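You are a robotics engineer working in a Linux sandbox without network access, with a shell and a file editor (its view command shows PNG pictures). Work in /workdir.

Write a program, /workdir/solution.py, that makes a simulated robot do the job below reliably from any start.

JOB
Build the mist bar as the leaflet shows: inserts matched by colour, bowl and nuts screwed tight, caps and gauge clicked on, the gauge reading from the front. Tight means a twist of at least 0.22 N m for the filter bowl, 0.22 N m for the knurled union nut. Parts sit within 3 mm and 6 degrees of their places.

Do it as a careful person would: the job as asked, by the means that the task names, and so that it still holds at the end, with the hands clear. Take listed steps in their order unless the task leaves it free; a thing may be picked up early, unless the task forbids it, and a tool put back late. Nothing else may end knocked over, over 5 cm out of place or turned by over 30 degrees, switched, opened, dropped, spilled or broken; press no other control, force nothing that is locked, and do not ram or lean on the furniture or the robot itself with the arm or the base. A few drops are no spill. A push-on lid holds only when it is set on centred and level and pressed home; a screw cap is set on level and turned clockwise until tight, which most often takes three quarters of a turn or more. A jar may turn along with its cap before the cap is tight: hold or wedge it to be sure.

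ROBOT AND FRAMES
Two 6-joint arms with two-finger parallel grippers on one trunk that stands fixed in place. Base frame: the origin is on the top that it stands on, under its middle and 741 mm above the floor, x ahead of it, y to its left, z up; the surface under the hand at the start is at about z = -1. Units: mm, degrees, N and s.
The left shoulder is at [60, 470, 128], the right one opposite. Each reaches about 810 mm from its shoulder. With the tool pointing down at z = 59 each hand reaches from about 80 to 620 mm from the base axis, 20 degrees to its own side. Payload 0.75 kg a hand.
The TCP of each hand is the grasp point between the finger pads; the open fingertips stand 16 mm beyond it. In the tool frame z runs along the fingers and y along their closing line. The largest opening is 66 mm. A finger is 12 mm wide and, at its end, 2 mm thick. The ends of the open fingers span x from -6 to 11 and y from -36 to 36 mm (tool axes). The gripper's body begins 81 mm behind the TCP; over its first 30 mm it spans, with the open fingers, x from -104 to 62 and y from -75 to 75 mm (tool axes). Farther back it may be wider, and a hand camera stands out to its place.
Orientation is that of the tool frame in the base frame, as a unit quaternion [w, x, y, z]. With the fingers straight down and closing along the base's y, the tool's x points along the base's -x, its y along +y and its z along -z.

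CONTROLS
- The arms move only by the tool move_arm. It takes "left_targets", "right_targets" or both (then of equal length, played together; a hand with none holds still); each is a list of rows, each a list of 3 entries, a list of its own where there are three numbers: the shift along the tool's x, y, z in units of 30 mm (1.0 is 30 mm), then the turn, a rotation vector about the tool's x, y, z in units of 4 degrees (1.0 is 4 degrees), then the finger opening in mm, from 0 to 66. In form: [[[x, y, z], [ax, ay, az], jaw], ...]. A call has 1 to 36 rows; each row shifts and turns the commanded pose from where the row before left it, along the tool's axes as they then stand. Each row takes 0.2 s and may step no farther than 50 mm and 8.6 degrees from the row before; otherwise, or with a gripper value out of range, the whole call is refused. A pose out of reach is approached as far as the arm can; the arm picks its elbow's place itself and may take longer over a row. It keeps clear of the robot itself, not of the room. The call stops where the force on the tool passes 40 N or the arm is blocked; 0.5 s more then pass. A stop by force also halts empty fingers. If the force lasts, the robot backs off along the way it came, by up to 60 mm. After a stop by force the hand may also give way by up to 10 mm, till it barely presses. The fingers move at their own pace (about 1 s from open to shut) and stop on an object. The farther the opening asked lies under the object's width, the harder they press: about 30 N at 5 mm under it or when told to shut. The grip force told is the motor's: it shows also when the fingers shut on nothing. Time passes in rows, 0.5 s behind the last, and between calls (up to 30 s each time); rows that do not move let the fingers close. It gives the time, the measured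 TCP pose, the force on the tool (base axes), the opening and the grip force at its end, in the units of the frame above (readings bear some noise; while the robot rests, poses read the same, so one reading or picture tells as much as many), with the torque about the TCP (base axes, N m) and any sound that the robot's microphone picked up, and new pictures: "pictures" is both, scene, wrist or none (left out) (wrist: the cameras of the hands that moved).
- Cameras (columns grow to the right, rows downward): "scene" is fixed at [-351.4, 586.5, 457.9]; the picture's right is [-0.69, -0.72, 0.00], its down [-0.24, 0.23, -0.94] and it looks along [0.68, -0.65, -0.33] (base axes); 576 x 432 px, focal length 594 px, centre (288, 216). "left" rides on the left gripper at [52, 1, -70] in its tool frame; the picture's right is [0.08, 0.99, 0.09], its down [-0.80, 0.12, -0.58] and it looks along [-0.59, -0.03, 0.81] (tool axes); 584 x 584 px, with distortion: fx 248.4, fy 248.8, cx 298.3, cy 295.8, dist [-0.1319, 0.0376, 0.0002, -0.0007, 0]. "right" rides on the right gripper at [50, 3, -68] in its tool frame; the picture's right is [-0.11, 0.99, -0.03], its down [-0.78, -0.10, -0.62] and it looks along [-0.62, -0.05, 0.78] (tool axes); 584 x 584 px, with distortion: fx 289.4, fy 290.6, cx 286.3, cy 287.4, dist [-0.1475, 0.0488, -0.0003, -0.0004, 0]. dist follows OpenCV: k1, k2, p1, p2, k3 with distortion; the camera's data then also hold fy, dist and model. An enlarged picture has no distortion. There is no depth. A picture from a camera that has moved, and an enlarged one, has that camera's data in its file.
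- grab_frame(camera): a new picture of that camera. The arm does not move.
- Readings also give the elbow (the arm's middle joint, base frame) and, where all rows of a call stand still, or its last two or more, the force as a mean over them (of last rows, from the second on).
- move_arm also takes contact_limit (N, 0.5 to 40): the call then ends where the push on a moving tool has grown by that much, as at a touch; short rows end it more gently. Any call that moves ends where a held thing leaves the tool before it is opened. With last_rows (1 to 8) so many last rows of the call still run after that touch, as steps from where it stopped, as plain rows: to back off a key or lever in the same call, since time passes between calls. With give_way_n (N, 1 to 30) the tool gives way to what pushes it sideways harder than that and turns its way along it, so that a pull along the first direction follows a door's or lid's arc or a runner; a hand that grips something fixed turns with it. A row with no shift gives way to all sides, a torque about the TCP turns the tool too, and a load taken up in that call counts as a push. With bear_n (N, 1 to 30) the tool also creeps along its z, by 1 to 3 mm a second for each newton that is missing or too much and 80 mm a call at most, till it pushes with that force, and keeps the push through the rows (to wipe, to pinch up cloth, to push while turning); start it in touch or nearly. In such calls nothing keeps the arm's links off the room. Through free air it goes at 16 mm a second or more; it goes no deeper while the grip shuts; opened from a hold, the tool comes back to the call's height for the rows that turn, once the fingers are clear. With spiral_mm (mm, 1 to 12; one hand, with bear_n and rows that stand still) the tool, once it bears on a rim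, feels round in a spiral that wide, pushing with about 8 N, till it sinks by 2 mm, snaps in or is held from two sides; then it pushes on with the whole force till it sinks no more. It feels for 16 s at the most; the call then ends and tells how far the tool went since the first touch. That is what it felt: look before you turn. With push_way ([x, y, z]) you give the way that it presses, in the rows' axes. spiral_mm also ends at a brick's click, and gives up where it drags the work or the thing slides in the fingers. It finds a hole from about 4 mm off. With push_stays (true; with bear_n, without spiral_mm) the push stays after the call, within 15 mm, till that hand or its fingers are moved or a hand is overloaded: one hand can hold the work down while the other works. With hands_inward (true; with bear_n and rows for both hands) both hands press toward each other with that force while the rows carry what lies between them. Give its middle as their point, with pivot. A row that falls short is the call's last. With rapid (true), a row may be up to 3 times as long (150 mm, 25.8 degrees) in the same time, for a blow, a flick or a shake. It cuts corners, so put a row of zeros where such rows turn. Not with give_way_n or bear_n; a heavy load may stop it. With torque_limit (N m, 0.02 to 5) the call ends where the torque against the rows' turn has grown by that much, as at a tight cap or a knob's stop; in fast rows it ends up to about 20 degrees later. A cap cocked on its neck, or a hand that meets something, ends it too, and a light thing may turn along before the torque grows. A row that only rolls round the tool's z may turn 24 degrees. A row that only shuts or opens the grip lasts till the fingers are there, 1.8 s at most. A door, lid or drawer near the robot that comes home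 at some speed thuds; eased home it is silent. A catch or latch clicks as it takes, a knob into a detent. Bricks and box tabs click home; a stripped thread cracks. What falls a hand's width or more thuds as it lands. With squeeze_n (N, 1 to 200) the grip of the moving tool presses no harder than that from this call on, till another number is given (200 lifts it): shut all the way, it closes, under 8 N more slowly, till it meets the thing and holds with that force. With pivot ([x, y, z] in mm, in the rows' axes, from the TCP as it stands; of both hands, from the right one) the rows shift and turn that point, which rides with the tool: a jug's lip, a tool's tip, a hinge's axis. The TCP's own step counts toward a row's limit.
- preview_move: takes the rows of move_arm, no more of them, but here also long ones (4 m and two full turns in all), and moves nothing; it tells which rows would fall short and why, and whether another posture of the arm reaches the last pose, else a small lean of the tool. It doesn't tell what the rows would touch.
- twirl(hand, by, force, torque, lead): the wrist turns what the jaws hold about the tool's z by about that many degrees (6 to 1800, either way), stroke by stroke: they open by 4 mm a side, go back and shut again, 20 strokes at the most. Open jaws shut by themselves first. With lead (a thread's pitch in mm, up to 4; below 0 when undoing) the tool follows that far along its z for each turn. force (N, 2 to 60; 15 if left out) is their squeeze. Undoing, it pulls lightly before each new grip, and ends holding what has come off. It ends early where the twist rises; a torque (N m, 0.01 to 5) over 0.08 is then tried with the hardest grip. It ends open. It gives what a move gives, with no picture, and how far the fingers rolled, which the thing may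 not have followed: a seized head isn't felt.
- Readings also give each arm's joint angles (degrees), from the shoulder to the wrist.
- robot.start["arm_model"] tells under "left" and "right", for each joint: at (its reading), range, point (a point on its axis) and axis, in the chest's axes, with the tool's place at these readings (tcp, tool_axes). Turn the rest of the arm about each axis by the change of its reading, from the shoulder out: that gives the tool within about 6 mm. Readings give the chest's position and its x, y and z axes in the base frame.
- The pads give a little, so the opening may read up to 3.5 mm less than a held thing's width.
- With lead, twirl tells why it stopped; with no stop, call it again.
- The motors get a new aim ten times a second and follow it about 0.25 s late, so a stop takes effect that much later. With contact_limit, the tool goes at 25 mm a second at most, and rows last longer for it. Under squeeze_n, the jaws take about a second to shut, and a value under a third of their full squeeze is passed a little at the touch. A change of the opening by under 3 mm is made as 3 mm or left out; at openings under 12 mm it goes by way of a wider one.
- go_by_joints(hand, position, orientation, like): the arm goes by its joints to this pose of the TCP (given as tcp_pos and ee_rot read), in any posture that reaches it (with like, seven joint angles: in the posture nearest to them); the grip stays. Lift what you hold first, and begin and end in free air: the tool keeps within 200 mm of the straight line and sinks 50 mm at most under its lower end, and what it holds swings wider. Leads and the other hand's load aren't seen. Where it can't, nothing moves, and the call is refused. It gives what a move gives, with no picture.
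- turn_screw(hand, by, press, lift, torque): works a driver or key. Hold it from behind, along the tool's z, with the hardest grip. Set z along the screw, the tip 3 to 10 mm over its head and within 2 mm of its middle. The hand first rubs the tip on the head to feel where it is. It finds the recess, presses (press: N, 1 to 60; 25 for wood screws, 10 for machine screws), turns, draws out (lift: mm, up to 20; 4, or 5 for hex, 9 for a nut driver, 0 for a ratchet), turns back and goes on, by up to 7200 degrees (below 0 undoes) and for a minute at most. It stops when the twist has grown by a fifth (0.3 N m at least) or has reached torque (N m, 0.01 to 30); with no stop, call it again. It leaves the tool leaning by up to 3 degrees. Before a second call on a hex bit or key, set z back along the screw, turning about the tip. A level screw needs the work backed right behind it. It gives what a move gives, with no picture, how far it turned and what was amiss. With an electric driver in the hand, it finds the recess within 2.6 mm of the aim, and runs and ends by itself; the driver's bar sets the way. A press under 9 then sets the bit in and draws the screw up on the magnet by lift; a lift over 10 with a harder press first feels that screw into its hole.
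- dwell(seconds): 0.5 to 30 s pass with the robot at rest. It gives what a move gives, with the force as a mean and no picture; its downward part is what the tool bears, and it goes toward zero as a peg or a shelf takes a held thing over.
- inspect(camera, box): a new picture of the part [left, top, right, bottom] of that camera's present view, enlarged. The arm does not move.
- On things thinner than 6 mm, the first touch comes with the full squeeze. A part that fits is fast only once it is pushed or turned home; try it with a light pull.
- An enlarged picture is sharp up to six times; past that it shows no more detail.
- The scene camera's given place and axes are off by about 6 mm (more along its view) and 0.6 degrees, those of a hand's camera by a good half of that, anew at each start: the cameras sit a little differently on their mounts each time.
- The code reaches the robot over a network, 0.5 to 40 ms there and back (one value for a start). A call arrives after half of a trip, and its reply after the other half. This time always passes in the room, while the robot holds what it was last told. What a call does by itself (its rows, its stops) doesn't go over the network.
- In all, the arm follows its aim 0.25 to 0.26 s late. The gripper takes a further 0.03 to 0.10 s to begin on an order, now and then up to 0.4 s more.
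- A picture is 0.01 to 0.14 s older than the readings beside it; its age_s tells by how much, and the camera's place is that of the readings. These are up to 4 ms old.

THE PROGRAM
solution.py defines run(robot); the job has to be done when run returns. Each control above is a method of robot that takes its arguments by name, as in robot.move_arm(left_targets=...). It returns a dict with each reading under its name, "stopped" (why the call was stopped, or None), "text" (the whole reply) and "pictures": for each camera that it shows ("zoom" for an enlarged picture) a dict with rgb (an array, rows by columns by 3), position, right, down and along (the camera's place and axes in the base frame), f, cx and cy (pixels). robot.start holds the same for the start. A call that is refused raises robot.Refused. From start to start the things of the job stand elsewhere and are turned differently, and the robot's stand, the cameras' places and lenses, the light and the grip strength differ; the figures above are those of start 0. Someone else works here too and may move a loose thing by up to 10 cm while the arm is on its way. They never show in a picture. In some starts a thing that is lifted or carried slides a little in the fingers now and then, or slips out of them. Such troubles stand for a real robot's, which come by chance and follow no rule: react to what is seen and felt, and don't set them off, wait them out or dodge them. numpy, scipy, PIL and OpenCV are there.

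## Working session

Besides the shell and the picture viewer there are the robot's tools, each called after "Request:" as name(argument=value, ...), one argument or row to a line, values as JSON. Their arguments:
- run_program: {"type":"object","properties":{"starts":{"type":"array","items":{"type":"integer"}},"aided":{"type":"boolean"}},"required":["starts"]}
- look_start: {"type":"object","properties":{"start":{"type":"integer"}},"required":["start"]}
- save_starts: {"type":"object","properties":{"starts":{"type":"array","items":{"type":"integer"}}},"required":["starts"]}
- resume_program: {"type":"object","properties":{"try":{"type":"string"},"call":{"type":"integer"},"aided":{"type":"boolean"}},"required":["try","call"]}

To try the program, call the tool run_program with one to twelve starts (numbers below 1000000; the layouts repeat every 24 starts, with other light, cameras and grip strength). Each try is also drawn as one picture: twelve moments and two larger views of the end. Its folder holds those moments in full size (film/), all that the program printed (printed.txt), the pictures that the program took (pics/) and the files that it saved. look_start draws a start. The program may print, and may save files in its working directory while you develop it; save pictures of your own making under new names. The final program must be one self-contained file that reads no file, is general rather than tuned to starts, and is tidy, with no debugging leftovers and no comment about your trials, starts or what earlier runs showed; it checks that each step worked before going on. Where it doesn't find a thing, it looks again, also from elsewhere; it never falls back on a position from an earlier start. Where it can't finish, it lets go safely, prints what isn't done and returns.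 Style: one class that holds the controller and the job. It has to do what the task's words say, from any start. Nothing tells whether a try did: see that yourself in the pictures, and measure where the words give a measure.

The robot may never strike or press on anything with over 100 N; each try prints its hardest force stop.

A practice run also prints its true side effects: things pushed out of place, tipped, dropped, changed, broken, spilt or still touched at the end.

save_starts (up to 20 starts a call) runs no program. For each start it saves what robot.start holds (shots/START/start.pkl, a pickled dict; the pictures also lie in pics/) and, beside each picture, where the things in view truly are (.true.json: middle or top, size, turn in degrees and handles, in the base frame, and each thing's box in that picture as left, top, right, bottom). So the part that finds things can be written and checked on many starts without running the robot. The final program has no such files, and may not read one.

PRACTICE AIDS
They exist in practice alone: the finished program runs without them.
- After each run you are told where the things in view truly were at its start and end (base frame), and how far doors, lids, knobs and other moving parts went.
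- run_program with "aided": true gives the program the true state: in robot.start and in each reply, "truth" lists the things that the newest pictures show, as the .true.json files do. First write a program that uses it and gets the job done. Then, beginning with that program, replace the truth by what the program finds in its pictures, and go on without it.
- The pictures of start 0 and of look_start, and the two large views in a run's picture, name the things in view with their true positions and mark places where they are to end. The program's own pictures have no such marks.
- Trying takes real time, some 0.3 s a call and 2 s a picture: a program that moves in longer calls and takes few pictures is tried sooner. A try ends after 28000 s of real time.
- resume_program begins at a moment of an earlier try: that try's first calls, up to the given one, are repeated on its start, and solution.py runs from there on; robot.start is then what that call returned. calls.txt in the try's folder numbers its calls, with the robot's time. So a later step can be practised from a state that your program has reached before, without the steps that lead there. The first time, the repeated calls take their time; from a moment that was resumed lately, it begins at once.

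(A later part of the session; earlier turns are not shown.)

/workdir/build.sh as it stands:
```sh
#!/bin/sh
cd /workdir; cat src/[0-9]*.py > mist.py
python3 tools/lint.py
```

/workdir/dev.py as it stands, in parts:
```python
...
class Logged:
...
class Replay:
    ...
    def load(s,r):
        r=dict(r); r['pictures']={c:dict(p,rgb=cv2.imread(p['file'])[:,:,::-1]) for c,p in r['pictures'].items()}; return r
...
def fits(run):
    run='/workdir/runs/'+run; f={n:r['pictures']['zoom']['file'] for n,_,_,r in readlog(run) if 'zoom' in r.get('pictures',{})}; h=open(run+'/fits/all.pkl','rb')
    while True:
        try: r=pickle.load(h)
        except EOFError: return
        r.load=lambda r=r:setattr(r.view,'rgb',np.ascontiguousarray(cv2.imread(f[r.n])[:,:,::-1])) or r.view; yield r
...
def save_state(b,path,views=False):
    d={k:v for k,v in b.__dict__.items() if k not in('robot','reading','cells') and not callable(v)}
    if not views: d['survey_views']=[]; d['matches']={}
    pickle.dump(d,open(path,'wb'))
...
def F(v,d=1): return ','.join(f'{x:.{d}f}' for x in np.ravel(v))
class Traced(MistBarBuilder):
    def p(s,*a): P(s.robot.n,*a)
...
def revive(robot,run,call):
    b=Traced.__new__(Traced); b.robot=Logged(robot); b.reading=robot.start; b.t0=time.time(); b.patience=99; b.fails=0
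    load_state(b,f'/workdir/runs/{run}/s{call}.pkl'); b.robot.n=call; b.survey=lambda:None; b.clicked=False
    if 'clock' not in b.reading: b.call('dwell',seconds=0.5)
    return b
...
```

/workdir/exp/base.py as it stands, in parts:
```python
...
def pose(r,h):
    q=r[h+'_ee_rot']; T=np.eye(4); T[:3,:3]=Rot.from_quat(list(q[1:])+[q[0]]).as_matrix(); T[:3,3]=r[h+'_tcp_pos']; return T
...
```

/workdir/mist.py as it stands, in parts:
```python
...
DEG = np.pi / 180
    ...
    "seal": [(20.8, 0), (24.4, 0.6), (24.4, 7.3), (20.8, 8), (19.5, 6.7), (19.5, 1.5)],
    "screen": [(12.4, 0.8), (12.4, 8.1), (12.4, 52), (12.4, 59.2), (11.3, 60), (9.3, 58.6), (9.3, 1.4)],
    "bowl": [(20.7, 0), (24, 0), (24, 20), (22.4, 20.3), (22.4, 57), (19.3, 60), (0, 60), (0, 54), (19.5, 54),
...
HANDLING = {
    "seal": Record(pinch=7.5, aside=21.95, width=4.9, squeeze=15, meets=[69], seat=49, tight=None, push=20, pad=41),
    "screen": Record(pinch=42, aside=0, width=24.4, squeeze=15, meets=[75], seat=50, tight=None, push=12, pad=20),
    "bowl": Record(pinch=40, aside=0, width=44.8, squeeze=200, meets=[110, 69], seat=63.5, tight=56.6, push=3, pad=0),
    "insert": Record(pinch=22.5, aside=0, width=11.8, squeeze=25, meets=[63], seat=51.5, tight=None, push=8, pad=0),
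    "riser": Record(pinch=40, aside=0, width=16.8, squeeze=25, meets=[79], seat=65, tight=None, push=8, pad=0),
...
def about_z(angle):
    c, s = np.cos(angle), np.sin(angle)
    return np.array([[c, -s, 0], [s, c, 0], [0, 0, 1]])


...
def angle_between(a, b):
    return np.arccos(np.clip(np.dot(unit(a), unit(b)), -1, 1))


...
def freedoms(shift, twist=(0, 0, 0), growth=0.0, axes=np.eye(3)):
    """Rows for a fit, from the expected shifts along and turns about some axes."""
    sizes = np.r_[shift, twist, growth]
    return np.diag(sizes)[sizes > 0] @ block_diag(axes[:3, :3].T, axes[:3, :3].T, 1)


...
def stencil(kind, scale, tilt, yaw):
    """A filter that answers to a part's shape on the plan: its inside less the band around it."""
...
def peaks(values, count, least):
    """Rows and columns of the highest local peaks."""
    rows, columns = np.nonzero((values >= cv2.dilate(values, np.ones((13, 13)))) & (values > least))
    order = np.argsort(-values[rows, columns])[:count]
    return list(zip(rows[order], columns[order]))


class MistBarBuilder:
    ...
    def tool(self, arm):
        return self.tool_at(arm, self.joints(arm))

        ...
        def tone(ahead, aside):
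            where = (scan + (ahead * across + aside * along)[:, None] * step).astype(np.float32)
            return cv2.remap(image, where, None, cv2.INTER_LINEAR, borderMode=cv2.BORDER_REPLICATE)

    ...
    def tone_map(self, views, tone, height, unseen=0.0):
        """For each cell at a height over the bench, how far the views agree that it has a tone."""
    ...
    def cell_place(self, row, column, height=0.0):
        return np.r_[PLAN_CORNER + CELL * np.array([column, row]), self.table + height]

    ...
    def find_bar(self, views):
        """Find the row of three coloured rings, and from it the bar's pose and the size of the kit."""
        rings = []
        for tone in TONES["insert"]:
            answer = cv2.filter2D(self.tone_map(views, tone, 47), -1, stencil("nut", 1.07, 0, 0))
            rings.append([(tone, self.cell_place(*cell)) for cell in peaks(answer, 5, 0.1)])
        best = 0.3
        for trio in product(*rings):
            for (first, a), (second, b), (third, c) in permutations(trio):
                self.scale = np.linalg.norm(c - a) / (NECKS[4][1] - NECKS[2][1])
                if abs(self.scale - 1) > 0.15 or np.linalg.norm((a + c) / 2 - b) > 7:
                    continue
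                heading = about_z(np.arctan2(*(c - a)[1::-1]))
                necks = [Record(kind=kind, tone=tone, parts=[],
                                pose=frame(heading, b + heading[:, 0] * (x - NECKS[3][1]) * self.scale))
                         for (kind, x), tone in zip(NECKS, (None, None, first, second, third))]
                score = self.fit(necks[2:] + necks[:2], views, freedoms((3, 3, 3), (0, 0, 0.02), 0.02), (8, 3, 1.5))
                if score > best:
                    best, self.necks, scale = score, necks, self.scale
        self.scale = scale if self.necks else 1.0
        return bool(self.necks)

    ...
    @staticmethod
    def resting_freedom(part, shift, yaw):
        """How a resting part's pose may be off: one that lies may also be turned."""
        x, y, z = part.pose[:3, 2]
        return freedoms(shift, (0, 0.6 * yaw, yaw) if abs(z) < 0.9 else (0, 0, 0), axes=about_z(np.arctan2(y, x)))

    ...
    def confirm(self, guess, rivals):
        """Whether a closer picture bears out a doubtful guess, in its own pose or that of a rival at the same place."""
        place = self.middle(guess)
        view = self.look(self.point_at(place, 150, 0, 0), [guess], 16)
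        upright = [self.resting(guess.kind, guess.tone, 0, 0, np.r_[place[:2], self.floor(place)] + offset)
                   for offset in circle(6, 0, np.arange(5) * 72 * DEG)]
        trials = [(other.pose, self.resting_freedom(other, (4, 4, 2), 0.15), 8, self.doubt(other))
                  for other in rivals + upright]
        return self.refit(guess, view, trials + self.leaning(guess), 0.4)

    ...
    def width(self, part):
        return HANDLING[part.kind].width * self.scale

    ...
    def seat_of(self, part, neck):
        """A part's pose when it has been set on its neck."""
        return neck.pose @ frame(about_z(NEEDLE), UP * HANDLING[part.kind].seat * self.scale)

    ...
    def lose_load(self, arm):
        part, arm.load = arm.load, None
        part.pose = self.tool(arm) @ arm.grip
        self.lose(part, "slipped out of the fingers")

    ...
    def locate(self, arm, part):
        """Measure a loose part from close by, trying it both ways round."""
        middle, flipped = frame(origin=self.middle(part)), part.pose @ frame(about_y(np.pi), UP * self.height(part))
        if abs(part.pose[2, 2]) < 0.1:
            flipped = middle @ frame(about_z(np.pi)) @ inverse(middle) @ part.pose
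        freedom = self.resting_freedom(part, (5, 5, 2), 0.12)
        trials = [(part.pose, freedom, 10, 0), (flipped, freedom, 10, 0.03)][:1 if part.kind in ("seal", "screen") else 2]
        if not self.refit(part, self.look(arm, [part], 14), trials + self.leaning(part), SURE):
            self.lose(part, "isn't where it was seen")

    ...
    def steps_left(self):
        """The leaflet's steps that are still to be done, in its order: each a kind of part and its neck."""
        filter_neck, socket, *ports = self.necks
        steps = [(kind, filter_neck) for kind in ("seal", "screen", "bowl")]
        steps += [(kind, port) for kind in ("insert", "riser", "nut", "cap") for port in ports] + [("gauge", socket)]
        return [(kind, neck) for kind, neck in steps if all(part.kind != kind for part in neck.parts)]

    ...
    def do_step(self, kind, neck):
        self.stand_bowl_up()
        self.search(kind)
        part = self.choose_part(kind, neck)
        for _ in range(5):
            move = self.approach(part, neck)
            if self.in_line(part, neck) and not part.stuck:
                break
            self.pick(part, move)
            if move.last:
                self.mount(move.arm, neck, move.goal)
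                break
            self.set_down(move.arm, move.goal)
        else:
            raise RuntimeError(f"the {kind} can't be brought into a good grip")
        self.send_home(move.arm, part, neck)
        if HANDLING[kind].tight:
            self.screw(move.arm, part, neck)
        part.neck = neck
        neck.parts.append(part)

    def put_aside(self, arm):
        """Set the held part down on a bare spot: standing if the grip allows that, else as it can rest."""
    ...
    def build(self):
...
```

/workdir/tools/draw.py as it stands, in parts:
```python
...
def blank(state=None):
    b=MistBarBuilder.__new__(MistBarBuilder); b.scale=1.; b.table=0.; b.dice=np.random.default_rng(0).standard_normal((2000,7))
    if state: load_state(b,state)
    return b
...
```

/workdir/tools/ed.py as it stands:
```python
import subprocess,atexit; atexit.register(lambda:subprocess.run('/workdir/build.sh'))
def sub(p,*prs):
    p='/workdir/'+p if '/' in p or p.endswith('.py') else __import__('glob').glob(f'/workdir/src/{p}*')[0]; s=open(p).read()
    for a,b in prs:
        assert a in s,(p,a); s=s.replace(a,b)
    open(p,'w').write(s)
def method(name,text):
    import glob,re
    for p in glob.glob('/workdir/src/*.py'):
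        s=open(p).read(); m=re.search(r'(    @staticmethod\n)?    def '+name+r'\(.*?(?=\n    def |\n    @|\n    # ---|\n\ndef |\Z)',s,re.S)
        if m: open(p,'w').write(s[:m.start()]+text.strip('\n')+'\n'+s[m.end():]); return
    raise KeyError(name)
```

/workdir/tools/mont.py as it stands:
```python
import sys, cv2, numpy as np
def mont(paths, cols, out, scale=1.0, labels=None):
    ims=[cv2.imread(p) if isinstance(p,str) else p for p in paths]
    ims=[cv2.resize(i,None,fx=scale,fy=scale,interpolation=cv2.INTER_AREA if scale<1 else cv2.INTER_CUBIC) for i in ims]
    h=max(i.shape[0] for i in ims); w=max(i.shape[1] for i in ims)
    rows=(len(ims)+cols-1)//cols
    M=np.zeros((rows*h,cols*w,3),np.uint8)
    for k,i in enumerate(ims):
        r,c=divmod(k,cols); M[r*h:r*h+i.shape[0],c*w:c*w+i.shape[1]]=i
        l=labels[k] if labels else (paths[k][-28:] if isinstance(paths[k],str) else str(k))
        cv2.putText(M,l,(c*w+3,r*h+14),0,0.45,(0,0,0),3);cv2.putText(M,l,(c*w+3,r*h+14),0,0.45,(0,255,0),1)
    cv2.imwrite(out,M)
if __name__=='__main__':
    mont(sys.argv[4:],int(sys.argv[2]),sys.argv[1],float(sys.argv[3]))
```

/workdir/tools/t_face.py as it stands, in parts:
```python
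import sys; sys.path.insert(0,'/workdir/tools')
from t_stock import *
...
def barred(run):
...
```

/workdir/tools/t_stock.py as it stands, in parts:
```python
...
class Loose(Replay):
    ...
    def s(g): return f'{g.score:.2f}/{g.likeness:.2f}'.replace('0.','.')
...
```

```bash
cd /workdir && python3 - <<'EOF'
import sys; sys.path.insert(0,'/workdir/tools')
from ed import *
sub('05',("[(12.4, 0.8), (12.4, 8.1), (12.4, 52), (12.4, 59.2), (11.3, 60), (9.3, 58.6), (9.3, 1.4)]","[(12.4, 0.8), (12.4, 7.3), (12.7, 51.2), (12.4, 58.4), (11.6, 60), (9.3, 57.8), (9.3, 1.4)]"))
method('resting_freedom','''
    @staticmethod
    def resting_freedom(part, shift, yaw, lean=0.0):
        """How a resting part's pose may be off: one that lies may also be turned, and one that stands may lean."""
        x, y, z = part.pose[:3, 2]
        return freedoms(shift, (0, 0.6 * yaw, yaw) if abs(z) < 0.9 else (lean, lean, 0), axes=about_z(np.arctan2(y, x)))
''')
sub('80',("self.resting_freedom(part, (5, 5, 2), 0.12)","self.resting_freedom(part, (5, 5, 2), 0.12, 0.01)"))
sub('60',("self.resting_freedom(other, (4, 4, 2), 0.15)","self.resting_freedom(other, (4, 4, 2), 0.15, 0.01)"))
EOF
cat > /tmp/a.py <<'EOF'
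import sys; sys.path.insert(0,'/workdir/tools')
from label import *
o={}
for run in sorted(glob.glob('/workdir/runs/04[68]_*')):
    run=run.split('/')[-1]
    if not os.path.exists(f'/workdir/runs/{run}/fits'): continue
    b=blank(f'/workdir/runs/{run}/end.pkl')
    for r in fits(run):
        if r.things[0].kind=='screen' and r.who in('locate','fitted') and r.things[0].pose[2,2]>.99:
            t=r.things[0]; z=t.pose[2,3]; sc=b.fit([t],[r.load()],b.resting_freedom(t,(5,5,2),.12,.01),(10,3.5,1.3),r.hiding); z0=b.necks[0].pose[2,3]+50*b.scale if r.who=='fitted' else b.table
            o.setdefault(r.who,[]).append((r.score,sc,z-z0,t.pose[2,3]-z0))
for k,v in o.items(): print(k,np.mean(v,0),np.min(v,0),np.max(v,0))
EOF
python3 /tmp/a.py; cat > /tmp/b.py <<'EOF'
import sys; sys.path.insert(0,'/workdir/tools')
from t_face import *
for run in [r.split('/')[-1] for r in sorted(glob.glob('/workdir/runs/04[368]_*'))]:
    b=barred(run); V=b.survey_views[:22]; o=[]
    for n in b.necks[2:]:
        a=cv2.filter2D(b.tone_map(V,n.tone,47),-1,stencil('nut',1.07,0,0)); Pk=peaks(a,30,.02); d=[np.linalg.norm((b.cell_place(*c)-n.pose[:3,3])[:2]) for c in Pk]; k=int(np.argmin(d)); o.append(f'{n.tone[0]} #{k} {a[Pk[k]]:.2f} {d[k]:.0f}')
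    print(run[-7:],' | '.join(o),end='  ||  ')
EOF
python3 /tmp/b.py
```

```text
locate [0.41 0.54 0.54 1.11] [ 0.29  0.43 -1.94 -0.96] [0.48 0.6  3.89 4.76]
fitted [ 0.5   0.58 -0.73 -0.39] [ 0.39  0.49 -1.77 -1.28] [0.53 0.65 0.17 0.72]
start25 b #0 0.45 1 | r #0 0.45 1 | g #0 0.55 1  ||  start26 b #2 0.38 1 | r #0 0.46 0 | g #0 0.47 1  ||  start27 b #1 0.41 1 | r #0 0.46 1 | g #0 0.49 1  ||  start28 b #0 0.45 0 | r #0 0.41 1 | g #0 0.43 1  ||  start29 b #1 0.40 2 | r #0 0.46 0 | g #0 0.47 1  ||  start38 b #3 0.38 1 | r #0 0.47 0 | g #1 0.41 1  ||  start30 b #0 0.45 0 | r #0 0.38 2 | g #0 0.45 1  ||  start31 b #1 0.42 1 | r #0 0.44 0 | g #0 0.45 1  ||  start33 b #0 0.45 1 | r #0 0.47 1 | g #0 0.49 1  ||  start34 b #1 0.42 1 | r #0 0.49 1 | g #0 0.42 2  ||  start35 b #1 0.40 2 | r #0 0.47 1 | g #0 0.54 1  ||  start36 b #1 0.40 0 | r #0 0.43 1 | g #0 0.47 1  ||  start37 b #1 0.39 1 | r #0 0.52 0 | g #0 0.43 1  ||  start39 b #0 0.47 0 | r #0 0.48 1 | g #0 0.47 0  ||  start40 b #2 0.37 1 | r #1 0.43 1 | g #0 0.49 2  ||  start41 b #1 0.41 1 | r #0 0.41 2 | g #0 0.50 1  ||  start74 b #2 0.40 0 | r #0 0.40 1 | g #0 0.45 1  ||  start77 b #0 0.43 0 | r #0 0.51 1 | g #0 0.44 1  ||  start30 b #1 0.44 1 | r #0 0.37 1 | g #0 0.44 1  ||  start37 b #1 0.39 1 | r #0 0.51 1 | g #0 0.43 1  ||  start42 b #0 0.40 1 | r #0 0.43 0 | g #0 0.47 1  ||  start43 b #0 0.41 1 | r #0 0.50 0 | g #0 0.45 1  ||  start44 b #5 0.34 1 | r #0 0.44 1 | g #0 0.39 2  ||  start45 b #1 0.34 0 | r #0 0.47 1 | g #0 0.40 2  ||  start46 b #1 0.27 2 | r #0 0.37 1 | g #0 0.37 1  ||  start47 b #1 0.43 1 | r #0 0.42 1 | g #0 0.50 2  ||  
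```

```bash
cd /workdir && python3 - <<'EOF'
import sys; sys.path.insert(0,'/workdir/tools')
from ed import *
sub('60',("peaks(answer, 5, 0.1)","peaks(answer, 10, 0.1)"))
sub('90',("""        if HANDLING[kind].tight:
            self.screw(move.arm, part, neck)
""","""        if HANDLING[kind].tight:
            self.screw(move.arm, part, neck)
        if kind == "gauge" and angle_between(part.pose[:3, 0], self.seat_of(part, neck)[:3, 0]) > 4.5 * DEG:
            part.stuck = True
            raise RuntimeError("the gauge doesn't read from the front")
"""))
EOF
cat >> dev.py <<'EOF'
class Clumsy(Traced):
    """opens the fingers on the way, to practise picking things up again"""
    drops=(); pending=False; open_from=None
    def screw(s,*a): pass
    def pick(s,part,move):
        super().pick(part,move)
        if part.kind in s.drops and move.last: s.drops.remove(part.kind); s.pending=True
    def rows_for(s,arm,aims):
        rows=super().rows_for(arm,aims)
        if s.open_from is not None:
            for r in rows[s.open_from:]: r[2]=min(66.,s.width(arm.load)+10)
        return rows
    def play(s,arm,aims,*a,**k):
        if s.pending and arm.load and len(aims)>6:
            s.pending=False; s.open_from=1+s.robot.n%3; super().play(arm,aims[:s.open_from+3],*a,**k); s.open_from=None
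            s.p('  ! DROP',arm.load.kind,F(s.tool(arm)[:3,3],0)); s.lose_load(arm)
        return super().play(arm,aims,*a,**k)
def clumsy(robot,drops=None,resume=None,patience=14,until=0):
    b=revive(robot,*resume) if resume else Clumsy(Logged(robot)); b.__class__=Clumsy
    b.t0=time.time(); b.patience=patience; b.fails=0; b.until=until
    if drops is not None: b.drops=list(drops)
    try: b.build()
    except Halt: pass
    finally: b.p('END',len(b.steps_left()) if b.necks else '-',f'{time.time()-b.t0:.0f}s clock',b.reading['clock']); save_state(b,'end.pkl')
EOF
cat > solution.py <<'EOF'
import sys; sys.path.insert(0,'/workdir')
from dev import *
def run(robot):
    n=int(os.getcwd().split('start')[-1])
    clumsy(robot,[['seal','insert','nut','cap','gauge'],['screen','insert','nut','cap','gauge'],['bowl','riser','cap','cap','gauge']][n%3])
EOF
python3 tools/t_stock.py 048_start46 048_start44 046_start41 043_start26
```

```text
048_start46 21s looks 2 sea.37/.68 ins.41/.80 cap.37/.72 cap.35/.78 cap.38/.80 gau.39/.53
    false: 
048_start44 30s looks 8 sea.37/.65 bow.47/.73 ins.20/.55 ins.38/.58 ins.23/.52 ris-MISSING ris-MISSING nut.46/.32 nut.66/.49-WRONG nut.54/.36 cap-MISSING cap.22/.67 cap.32/.60
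    false: nut89:.66/.49@nut nut91:.64/.49@nut cap0:.46/.10@insert
046_start41 13s looks 0 ins.53/.80-WRONG
    false: insert0:.53/.80@insert
043_start26 15s looks 2 sea.43/.67 cap.31/.80 cap.35/.69 cap.40/.80
    false: 
```

Request:
run_program(
  starts=[48,49,51,52,56,62,64,65],
)

```text
start 48: the program ran to its end; ended at 495 s after 330 calls; force stops 0; side effects: none; picture: runs/049_start48/film.png
truly, at the start (base frame, mm): filter screen middle [427.0, 164.0, 29.0], turned 101.0 degrees; flow insert middle [198.0, -338.0, 23.0], turned -68.0 degrees; riser tube middle [351.0, -60.0, 34.0], turned -122.0 degrees; flow insert middle [246.0, -218.0, 23.0], turned -67.0 degrees; riser tube middle [154.0, -38.0, 34.0], turned 45.0 degrees; flow insert middle [211.0, -279.0, 23.0], turned -130.0 degrees; riser tube middle [528.0, -280.0, 34.0], turned -96.0 degrees; filter bowl middle [295.0, 355.0, 33.0], turned -109.0 degrees; pressure gauge middle [319.0, 146.0, 18.0], turned -30.0 degrees; knurled union nut middle [345.0, -241.0, 19.0], turned 122.0 degrees; mist cap middle [282.0, -235.0, 19.0], turned -11.0 degrees; knurled union nut middle [325.0, -311.0, 19.0], turned -35.0 degrees; mist cap middle [274.0, -293.0, 19.0], turned 137.0 degrees; knurled union nut middle [312.0, -372.0, 19.0], turned 91.0 degrees; mist cap middle [241.0, -348.0, 19.0], turned -161.0 degrees; outlet parts board middle [293.0, -297.0, 9.0], turned -102.0 degrees
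truly, at the end (base frame, mm): filter seal middle [269.0, 90.0, 53.0], turned 166.0 degrees; filter screen middle [269.0, 90.0, 79.0], turned 89.0 degrees; flow insert middle [192.0, -337.0, 24.0], turned -85.0 degrees; riser tube middle [351.0, -60.0, 34.0], turned -122.0 degrees; flow insert middle [246.0, -219.0, 23.0], turned -67.0 degrees; riser tube middle [154.0, -38.0, 34.0], turned 45.0 degrees; flow insert middle [211.0, -279.0, 23.0], turned -130.0 degrees; riser tube middle [528.0, -280.0, 34.0], turned -96.0 degrees; filter bowl middle [269.0, 90.0, 93.0], turned 6.0 degrees; pressure gauge middle [319.0, 146.0, 18.0], turned -30.0 degrees; knurled union nut middle [345.0, -241.0, 19.0], turned 122.0 degrees; mist cap middle [282.0, -235.0, 19.0], turned -11.0 degrees; knurled union nut middle [325.0, -311.0, 19.0], turned -35.0 degrees; mist cap middle [274.0, -293.0, 19.0], turned 137.0 degrees; knurled union nut middle [312.0, -372.0, 19.0], turned 91.0 degrees; mist cap middle [241.0, -349.0, 19.0], turned -161.0 degrees
Setback: the seal slipped out of the fingers
Setback: the insert slipped out of the fingers
Setback: the fingers are held up on their way down
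Setback: the fingers are held up on their way down
Setback: the fingers are held up on their way down
Setback: the fingers are held up on their way down
Setback: the fingers are held up on their way down
Setback: the fingers are held up on their way down
Setback: the fingers are held up on their way down
Given up: the fingers are held up on their way down. Not fitted: insert, insert, insert, riser, riser, riser, nut, nut, nut, cap, cap, cap, gauge.

start 49: the program ran to its end; ended at 1884 s after 1225 calls; force stops 0; side effects: none; picture: runs/049_start49/film.png
truly, at the start (base frame, mm): filter seal middle [488.0, -421.0, 19.0], turned 153.0 degrees; filter screen middle [627.0, -98.0, 26.0], turned 55.0 degrees; flow insert middle [438.0, 355.0, 19.0], turned -145.0 degrees; riser tube middle [522.0, 219.0, 31.0], turned 57.0 degrees; flow insert middle [427.0, 230.0, 19.0], turned 141.0 degrees; riser tube middle [227.0, 130.0, 31.0], turned -74.0 degrees; flow insert middle [432.0, 292.0, 19.0], turned 84.0 degrees; riser tube middle [534.0, 172.0, 31.0], turned -122.0 degrees; filter bowl middle [402.0, -404.0, 30.0], turned 23.0 degrees; pressure gauge middle [369.0, -162.0, 14.0], turned 69.0 degrees; knurled union nut middle [319.0, 240.0, 15.0], turned -53.0 degrees; mist cap middle [359.0, 239.0, 16.0], turned 180.0 degrees; knurled union nut middle [334.0, 316.0, 15.0], turned 177.0 degrees; mist cap middle [385.0, 288.0, 16.0], turned 53.0 degrees; knurled union nut middle [311.0, 366.0, 15.0], turned 163.0 degrees; mist cap middle [384.0, 371.0, 16.0], turned 117.0 degrees
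truly, at the end (base frame, mm): filter seal middle [417.0, -142.0, 51.0], turned -174.0 degrees; flow insert middle [414.0, -5.0, 64.0], turned -23.0 degrees; riser tube middle [411.0, 125.0, 100.0], turned 37.0 degrees; flow insert middle [412.0, 60.0, 64.0], turned 127.0 degrees; riser tube middle [412.0, 60.0, 100.0], turned -106.0 degrees; flow insert middle [411.0, 125.0, 64.0], turned 60.0 degrees; riser tube middle [414.0, -5.0, 100.0], turned -135.0 degrees; filter bowl middle [417.0, -142.0, 94.0], turned -24.0 degrees; pressure gauge middle [371.0, -195.0, 15.0], turned 16.0 degrees; knurled union nut middle [414.0, -6.0, 69.0], turned 159.0 degrees; mist cap middle [414.0, -5.0, 138.0], turned 25.0 degrees; knurled union nut middle [411.0, 125.0, 69.0], turned 146.0 degrees; mist cap middle [412.0, 60.0, 138.0], turned -180.0 degrees; knurled union nut middle [412.0, 60.0, 69.0], turned -16.0 degrees; mist cap middle [411.0, 125.0, 138.0], turned 93.0 degrees; outlet parts board middle [344.0, 300.0, 5.0], turned 85.0 degrees
Setback: the screen slipped out of the fingers
Setback: the insert slipped out of the fingers
Setback: the nut slipped out of the fingers
Setback: the nut isn't where it was seen
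Setback: the cap slipped out of the fingers
Setback: the gauge slipped out of the fingers
Setback: a gauge isn't found
Setback: a gauge isn't found
Given up: a gauge isn't found. Not fitted: gauge.

start 51: the program ran to its end; ended at 561 s after 329 calls; force stops 0; side effects: none; picture: runs/049_start51/film.png
truly, at the start (base frame, mm): filter seal middle [205.0, 285.0, 15.0], turned -132.0 degrees; filter screen middle [416.0, 227.0, 22.0], turned 12.0 degrees; flow insert middle [346.0, -413.0, 15.0], turned 35.0 degrees; riser tube middle [351.0, -81.0, 27.0], turned 106.0 degrees; flow insert middle [289.0, -304.0, 15.0], turned -118.0 degrees; riser tube middle [243.0, -147.0, 0.0], turned 20.0 degrees; flow insert middle [318.0, -359.0, 15.0], turned -82.0 degrees; riser tube middle [304.0, -562.0, 27.0], turned 3.0 degrees; filter bowl middle [307.0, 264.0, 26.0], turned -19.0 degrees; pressure gauge middle [304.0, 93.0, 10.0], turned 78.0 degrees; knurled union nut middle [401.0, -252.0, 11.0], turned -157.0 degrees; mist cap middle [345.0, -277.0, 12.0], turned -165.0 degrees; knurled union nut middle [434.0, -313.0, 11.0], turned 150.0 degrees; mist cap middle [372.0, -341.0, 12.0], turned -91.0 degrees; knurled union nut middle [447.0, -364.0, 11.0], turned 102.0 degrees; mist cap middle [387.0, -397.0, 12.0], turned -63.0 degrees
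truly, at the end (base frame, mm): filter seal middle [251.0, 40.0, 47.0], turned 143.0 degrees; filter screen middle [250.0, 41.0, 73.0], turned -27.0 degrees; flow insert middle [230.0, -477.0, 1.0], turned -17.0 degrees; riser tube middle [351.0, -81.0, 27.0], turned 106.0 degrees; flow insert middle [289.0, -304.0, 15.0], turned -118.0 degrees; riser tube middle [243.0, -147.0, 0.0], turned 20.0 degrees; flow insert middle [318.0, -359.0, 15.0], turned -82.0 degrees; riser tube middle [304.0, -562.0, 27.0], turned 3.0 degrees; filter bowl middle [251.0, 40.0, 89.0], turned 10.0 degrees; pressure gauge middle [304.0, 93.0, 10.0], turned 78.0 degrees; knurled union nut middle [401.0, -252.0, 11.0], turned -157.0 degrees; mist cap middle [345.0, -277.0, 12.0], turned -165.0 degrees; knurled union nut middle [434.0, -313.0, 11.0], turned 150.0 degrees; mist cap middle [372.0, -341.0, 12.0], turned -91.0 degrees; knurled union nut middle [447.0, -364.0, 11.0], turned 102.0 degrees; mist cap middle [387.0, -397.0, 12.0], turned -63.0 degrees
Setback: the seal slipped out of the fingers
Setback: the insert slipped out of the fingers
Setback: the fingers are held up on their way down
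Setback: the fingers are held up on their way down
Setback: the fingers are held up on their way down
Setback: the fingers are held up on their way down
Setback: the fingers are held up on their way down
Setback: the fingers are held up on their way down
Setback: the fingers are held up on their way down
Given up: the fingers are held up on their way down. Not fitted: insert, insert, insert, riser, riser, riser, nut, nut, nut, cap, cap, cap, gauge.

start 52: the program ran to its end; ended at 615 s after 350 calls; force stops 0; side effects: the hand isn't clear of mb insert blue; picture: runs/049_start52/film.png
truly, at the start (base frame, mm): filter seal middle [295.0, 348.0, 23.0], turned 70.0 degrees; filter screen middle [403.0, 74.0, 29.0], turned 36.0 degrees; flow insert middle [205.0, -375.0, 23.0], turned 52.0 degrees; riser tube middle [172.0, 11.0, 34.0], turned 139.0 degrees; flow insert middle [188.0, -248.0, 23.0], turned -51.0 degrees; riser tube middle [155.0, 99.0, 34.0], turned 103.0 degrees; flow insert middle [196.0, -312.0, 23.0], turned 98.0 degrees; riser tube middle [429.0, -363.0, 34.0], turned -172.0 degrees; filter bowl middle [386.0, 396.0, 40.0], turned 147.0 degrees; pressure gauge middle [340.0, 146.0, 17.0], turned -14.0 degrees; knurled union nut middle [313.0, -241.0, 18.0], turned 68.0 degrees; mist cap middle [261.0, -229.0, 19.0], turned -62.0 degrees; knurled union nut middle [329.0, -294.0, 18.0], turned 60.0 degrees; mist cap middle [261.0, -302.0, 19.0], turned -4.0 degrees; knurled union nut middle [310.0, -352.0, 18.0], turned 96.0 degrees; mist cap middle [272.0, -371.0, 19.0], turned -135.0 degrees
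truly, at the end (base frame, mm): filter seal middle [289.0, 130.0, 55.0], turned 37.0 degrees; filter screen middle [289.0, 130.0, 83.0], turned 28.0 degrees; flow insert middle [246.0, -442.0, 7.0], turned 14.0 degrees; riser tube middle [172.0, 11.0, 34.0], turned 139.0 degrees; flow insert middle [188.0, -248.0, 23.0], turned -51.0 degrees; riser tube middle [155.0, 99.0, 34.0], turned 103.0 degrees; flow insert middle [196.0, -312.0, 23.0], turned 98.0 degrees; riser tube middle [429.0, -363.0, 34.0], turned -172.0 degrees; filter bowl middle [289.0, 130.0, 96.0], turned 103.0 degrees; pressure gauge middle [340.0, 146.0, 17.0], turned -14.0 degrees; knurled union nut middle [313.0, -241.0, 18.0], turned 68.0 degrees; mist cap middle [261.0, -229.0, 19.0], turned -62.0 degrees; knurled union nut middle [329.0, -294.0, 18.0], turned 60.0 degrees; mist cap middle [261.0, -302.0, 19.0], turned -4.0 degrees; knurled union nut middle [310.0, -352.0, 18.0], turned 96.0 degrees; mist cap middle [272.0, -371.0, 19.0], turned -135.0 degrees
Setback: the screen slipped out of the fingers
Setback: the screen isn't where it was seen
Setback: the screen isn't where it was seen
Setback: the screen isn't where it was seen
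Setback: the screen isn't where it was seen
Setback: the screen isn't where it was seen
Setback: the screen isn't where it was seen
Setback: the insert slipped out of the fingers
Setback: the fingers are held up on their way down
Setback: the fingers are held up on their way down
Setback: the fingers are held up on their way down
Setback: the fingers are held up on their way down
Setback: the fingers are held up on their way down
Setback: the fingers are held up on their way down

start 56: the program ran to its end; ended at 1269 s after 903 calls; force stops 0; side effects: none; picture: runs/049_start56/film.png
truly, at the start (base frame, mm): filter seal middle [299.0, 279.0, 22.0], turned -73.0 degrees; filter screen middle [22.0, 155.0, 28.0], turned -39.0 degrees; flow insert middle [171.0, -364.0, 22.0], turned 145.0 degrees; riser tube middle [384.0, 32.0, 33.0], turned -137.0 degrees; flow insert middle [135.0, -251.0, 22.0], turned -126.0 degrees; riser tube middle [100.0, -89.0, 33.0], turned 147.0 degrees; flow insert middle [162.0, -304.0, 22.0], turned 117.0 degrees; riser tube middle [394.0, -327.0, 33.0], turned -133.0 degrees; filter bowl middle [440.0, 415.0, 22.0], turned 109.0 degrees; pressure gauge middle [388.0, 201.0, 35.0], turned 74.0 degrees; knurled union nut middle [281.0, -233.0, 17.0], turned 166.0 degrees; mist cap middle [199.0, -237.0, 18.0], turned -116.0 degrees; knurled union nut middle [267.0, -290.0, 17.0], turned -74.0 degrees; mist cap middle [225.0, -294.0, 18.0], turned -27.0 degrees; knurled union nut middle [280.0, -349.0, 17.0], turned -82.0 degrees; mist cap middle [218.0, -360.0, 18.0], turned -26.0 degrees
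truly, at the end (base frame, mm): filter seal middle [235.0, 170.0, 52.0], turned -97.0 degrees; riser tube middle [225.0, 38.0, 100.0], turned 33.0 degrees; riser tube middle [215.0, -88.0, 100.0], turned -83.0 degrees; filter bowl middle [235.0, 170.0, 94.0], turned -113.0 degrees; pressure gauge middle [229.0, 101.0, 70.0], turned -95.0 degrees; knurled union nut middle [225.0, 38.0, 70.0], turned 39.0 degrees; knurled union nut middle [215.0, -88.0, 70.0], turned -46.0 degrees; mist cap middle [225.0, 38.0, 137.0], turned 153.0 degrees; outlet parts board middle [247.0, -290.0, 8.0], turned -81.0 degrees; filter parts board middle [345.0, 242.0, 12.0], turned -87.0 degrees
Setback: the bowl isn't where it was seen
Setback: the bowl slipped out of the fingers
Setback: the riser slipped out of the fingers
Setback: the cap slipped out of the fingers
Setback: the cap slipped out of the fingers
Setback: the gauge slipped out of the fingers
The mist bar is built.

start 62: the program ran to its end; ended at 489 s after 275 calls; force stops 0; side effects: mb bowl on the floor; picture: runs/049_start62/film.png
truly, at the start (base frame, mm): filter seal middle [227.0, 398.0, 23.0], turned 3.0 degrees; filter screen middle [94.0, 91.0, 30.0], turned 156.0 degrees; riser tube middle [372.0, -441.0, 35.0], turned -178.0 degrees; flow insert middle [186.0, -163.0, 23.0], turned 31.0 degrees; riser tube middle [378.0, 51.0, 35.0], turned -10.0 degrees; flow insert middle [135.0, -229.0, 23.0], turned -81.0 degrees; riser tube middle [445.0, -160.0, 35.0], turned 29.0 degrees; filter bowl middle [336.0, 421.0, 28.0], turned 107.0 degrees; pressure gauge middle [248.0, 257.0, 28.0], turned 76.0 degrees; knurled union nut middle [273.0, -230.0, 19.0], turned 5.0 degrees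; mist cap middle [218.0, -202.0, 20.0], turned -66.0 degrees; knurled union nut middle [239.0, -269.0, 19.0], turned -151.0 degrees; mist cap middle [191.0, -262.0, 20.0], turned 125.0 degrees; knurled union nut middle [208.0, -326.0, 19.0], turned 12.0 degrees; mist cap middle [155.0, -311.0, 20.0], turned -138.0 degrees; outlet parts board middle [214.0, -266.0, 9.0], turned -115.0 degrees
truly, at the end (base frame, mm): filter seal middle [227.0, 398.0, 23.0], turned 3.0 degrees; filter screen middle [94.0, 91.0, 30.0], turned 156.0 degrees; riser tube middle [372.0, -441.0, 35.0], turned -178.0 degrees; flow insert middle [186.0, -163.0, 23.0], turned 31.0 degrees; riser tube middle [378.0, 51.0, 35.0], turned -10.0 degrees; flow insert middle [135.0, -229.0, 23.0], turned -81.0 degrees; riser tube middle [445.0, -160.0, 35.0], turned 29.0 degrees; filter bowl middle [1046.0, 620.0, -717.0], turned -60.0 degrees; pressure gauge middle [248.0, 257.0, 28.0], turned 76.0 degrees; knurled union nut middle [273.0, -230.0, 19.0], turned 5.0 degrees; mist cap middle [218.0, -202.0, 20.0], turned -66.0 degrees; knurled union nut middle [239.0, -269.0, 19.0], turned -151.0 degrees; mist cap middle [191.0, -262.0, 20.0], turned 125.0 degrees; knurled union nut middle [208.0, -326.0, 19.0], turned 12.0 degrees; mist cap middle [155.0, -311.0, 20.0], turned -138.0 degrees; filter parts board middle [245.0, 341.0, 14.0], turned -118.0 degrees
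Setback: the bowl slipped out of the fingers
Setback: a bowl isn't found
Setback: a bowl isn't found
Given up: a bowl isn't found. Not fitted: seal, screen, bowl, insert, insert, insert, riser, riser, riser, nut, nut, nut, cap, cap, cap, gauge.

start 64: the program ran to its end; ended at 1098 s after 808 calls; force stops 0; side effects: none; picture: runs/049_start64/film.png
truly, at the start (base frame, mm): filter seal middle [216.0, 402.0, 16.0], turned 55.0 degrees; filter screen middle [383.0, 48.0, 21.0], turned -143.0 degrees; flow insert middle [163.0, -299.0, 16.0], turned 143.0 degrees; riser tube middle [43.0, -279.0, 26.0], turned -139.0 degrees; flow insert middle [162.0, -203.0, 16.0], turned -90.0 degrees; riser tube middle [331.0, 55.0, 26.0], turned -42.0 degrees; flow insert middle [171.0, -244.0, 16.0], turned -80.0 degrees; riser tube middle [535.0, -252.0, 26.0], turned 13.0 degrees; filter bowl middle [289.0, 386.0, 31.0], turned -15.0 degrees; pressure gauge middle [220.0, 244.0, 11.0], turned 43.0 degrees; knurled union nut middle [271.0, -202.0, 12.0], turned -31.0 degrees; mist cap middle [232.0, -205.0, 13.0], turned 166.0 degrees; knurled union nut middle [286.0, -253.0, 12.0], turned -84.0 degrees; mist cap middle [220.0, -238.0, 13.0], turned -100.0 degrees; knurled union nut middle [273.0, -314.0, 12.0], turned 81.0 degrees; mist cap middle [208.0, -289.0, 13.0], turned -107.0 degrees
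truly, at the end (base frame, mm): filter seal middle [290.0, 143.0, 44.0], turned 55.0 degrees; filter screen middle [290.0, 143.0, 68.0], turned -149.0 degrees; riser tube middle [248.0, -89.0, 87.0], turned -174.0 degrees; flow insert middle [259.0, -33.0, 55.0], turned -88.0 degrees; riser tube middle [269.0, 24.0, 87.0], turned -48.0 degrees; riser tube middle [259.0, -32.0, 87.0], turned -172.0 degrees; filter bowl middle [290.0, 143.0, 80.0], turned -48.0 degrees; pressure gauge middle [279.0, 81.0, 60.0], turned -100.0 degrees; knurled union nut middle [259.0, -32.0, 58.0], turned -9.0 degrees; mist cap middle [269.0, 24.0, 121.0], turned -43.0 degrees; knurled union nut middle [269.0, 24.0, 58.0], turned 82.0 degrees; mist cap middle [248.0, -89.0, 121.0], turned -95.0 degrees; knurled union nut middle [249.0, -89.0, 58.0], turned 105.0 degrees; mist cap middle [259.0, -32.0, 121.0], turned -32.0 degrees; filter parts board middle [239.0, 353.0, 8.0], turned -114.0 degrees; outlet parts board middle [249.0, -255.0, 3.0], turned -99.0 degrees
Setback: the screen slipped out of the fingers
Setback: the insert slipped out of the fingers
Setback: the nut slipped out of the fingers
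Setback: the nut isn't felt between the fingers
Setback: the cap slipped out of the fingers
Setback: the gauge slipped out of the fingers
The mist bar is built.

start 65: the program ran to its end; ended at 1197 s after 913 calls; force stops 0; side effects: none; picture: runs/049_start65/film.png
truly, at the start (base frame, mm): filter seal middle [198.0, 341.0, 18.0], turned 122.0 degrees; filter screen middle [141.0, 229.0, 35.0], turned -72.0 degrees; flow insert middle [133.0, -309.0, 18.0], turned 16.0 degrees; riser tube middle [334.0, -6.0, 30.0], turned 140.0 degrees; flow insert middle [168.0, -197.0, 18.0], turned -50.0 degrees; riser tube middle [351.0, -438.0, 30.0], turned 0.0 degrees; flow insert middle [157.0, -260.0, 18.0], turned -22.0 degrees; riser tube middle [137.0, -98.0, 30.0], turned -144.0 degrees; filter bowl middle [290.0, 358.0, 29.0], turned -168.0 degrees; pressure gauge middle [266.0, 238.0, 32.0], turned -2.0 degrees; knurled union nut middle [297.0, -210.0, 14.0], turned -6.0 degrees; mist cap middle [233.0, -229.0, 15.0], turned -76.0 degrees; knurled union nut middle [277.0, -270.0, 14.0], turned -152.0 degrees; mist cap middle [210.0, -279.0, 15.0], turned 24.0 degrees; knurled union nut middle [252.0, -349.0, 14.0], turned 176.0 degrees; mist cap middle [195.0, -326.0, 15.0], turned 90.0 degrees
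truly, at the end (base frame, mm): filter seal middle [230.0, 128.0, 50.0], turned 102.0 degrees; riser tube middle [222.0, -11.0, 100.0], turned -102.0 degrees; riser tube middle [216.0, -142.0, 100.0], turned 60.0 degrees; riser tube middle [219.0, -77.0, 100.0], turned -152.0 degrees; filter bowl middle [230.0, 128.0, 93.0], turned -24.0 degrees; pressure gauge middle [226.0, 55.0, 69.0], turned -93.0 degrees; knurled union nut middle [223.0, -11.0, 67.0], turned 11.0 degrees; mist cap middle [222.0, -11.0, 138.0], turned 179.0 degrees; knurled union nut middle [219.0, -77.0, 67.0], turned -124.0 degrees; mist cap middle [216.0, -142.0, 138.0], turned 104.0 degrees; knurled union nut middle [216.0, -143.0, 67.0], turned -170.0 degrees; mist cap middle [219.0, -77.0, 138.0], turned 111.0 degrees; filter parts board middle [233.0, 290.0, 9.0], turned -101.0 degrees; outlet parts board middle [246.0, -276.0, 4.0], turned -100.0 degrees
Setback: the bowl slipped out of the fingers
Setback: the riser slipped out of the fingers
Setback: the cap slipped out of the fingers
Setback: the cap slipped out of the fingers
Setback: the gauge slipped out of the fingers
The mist bar is built.
```

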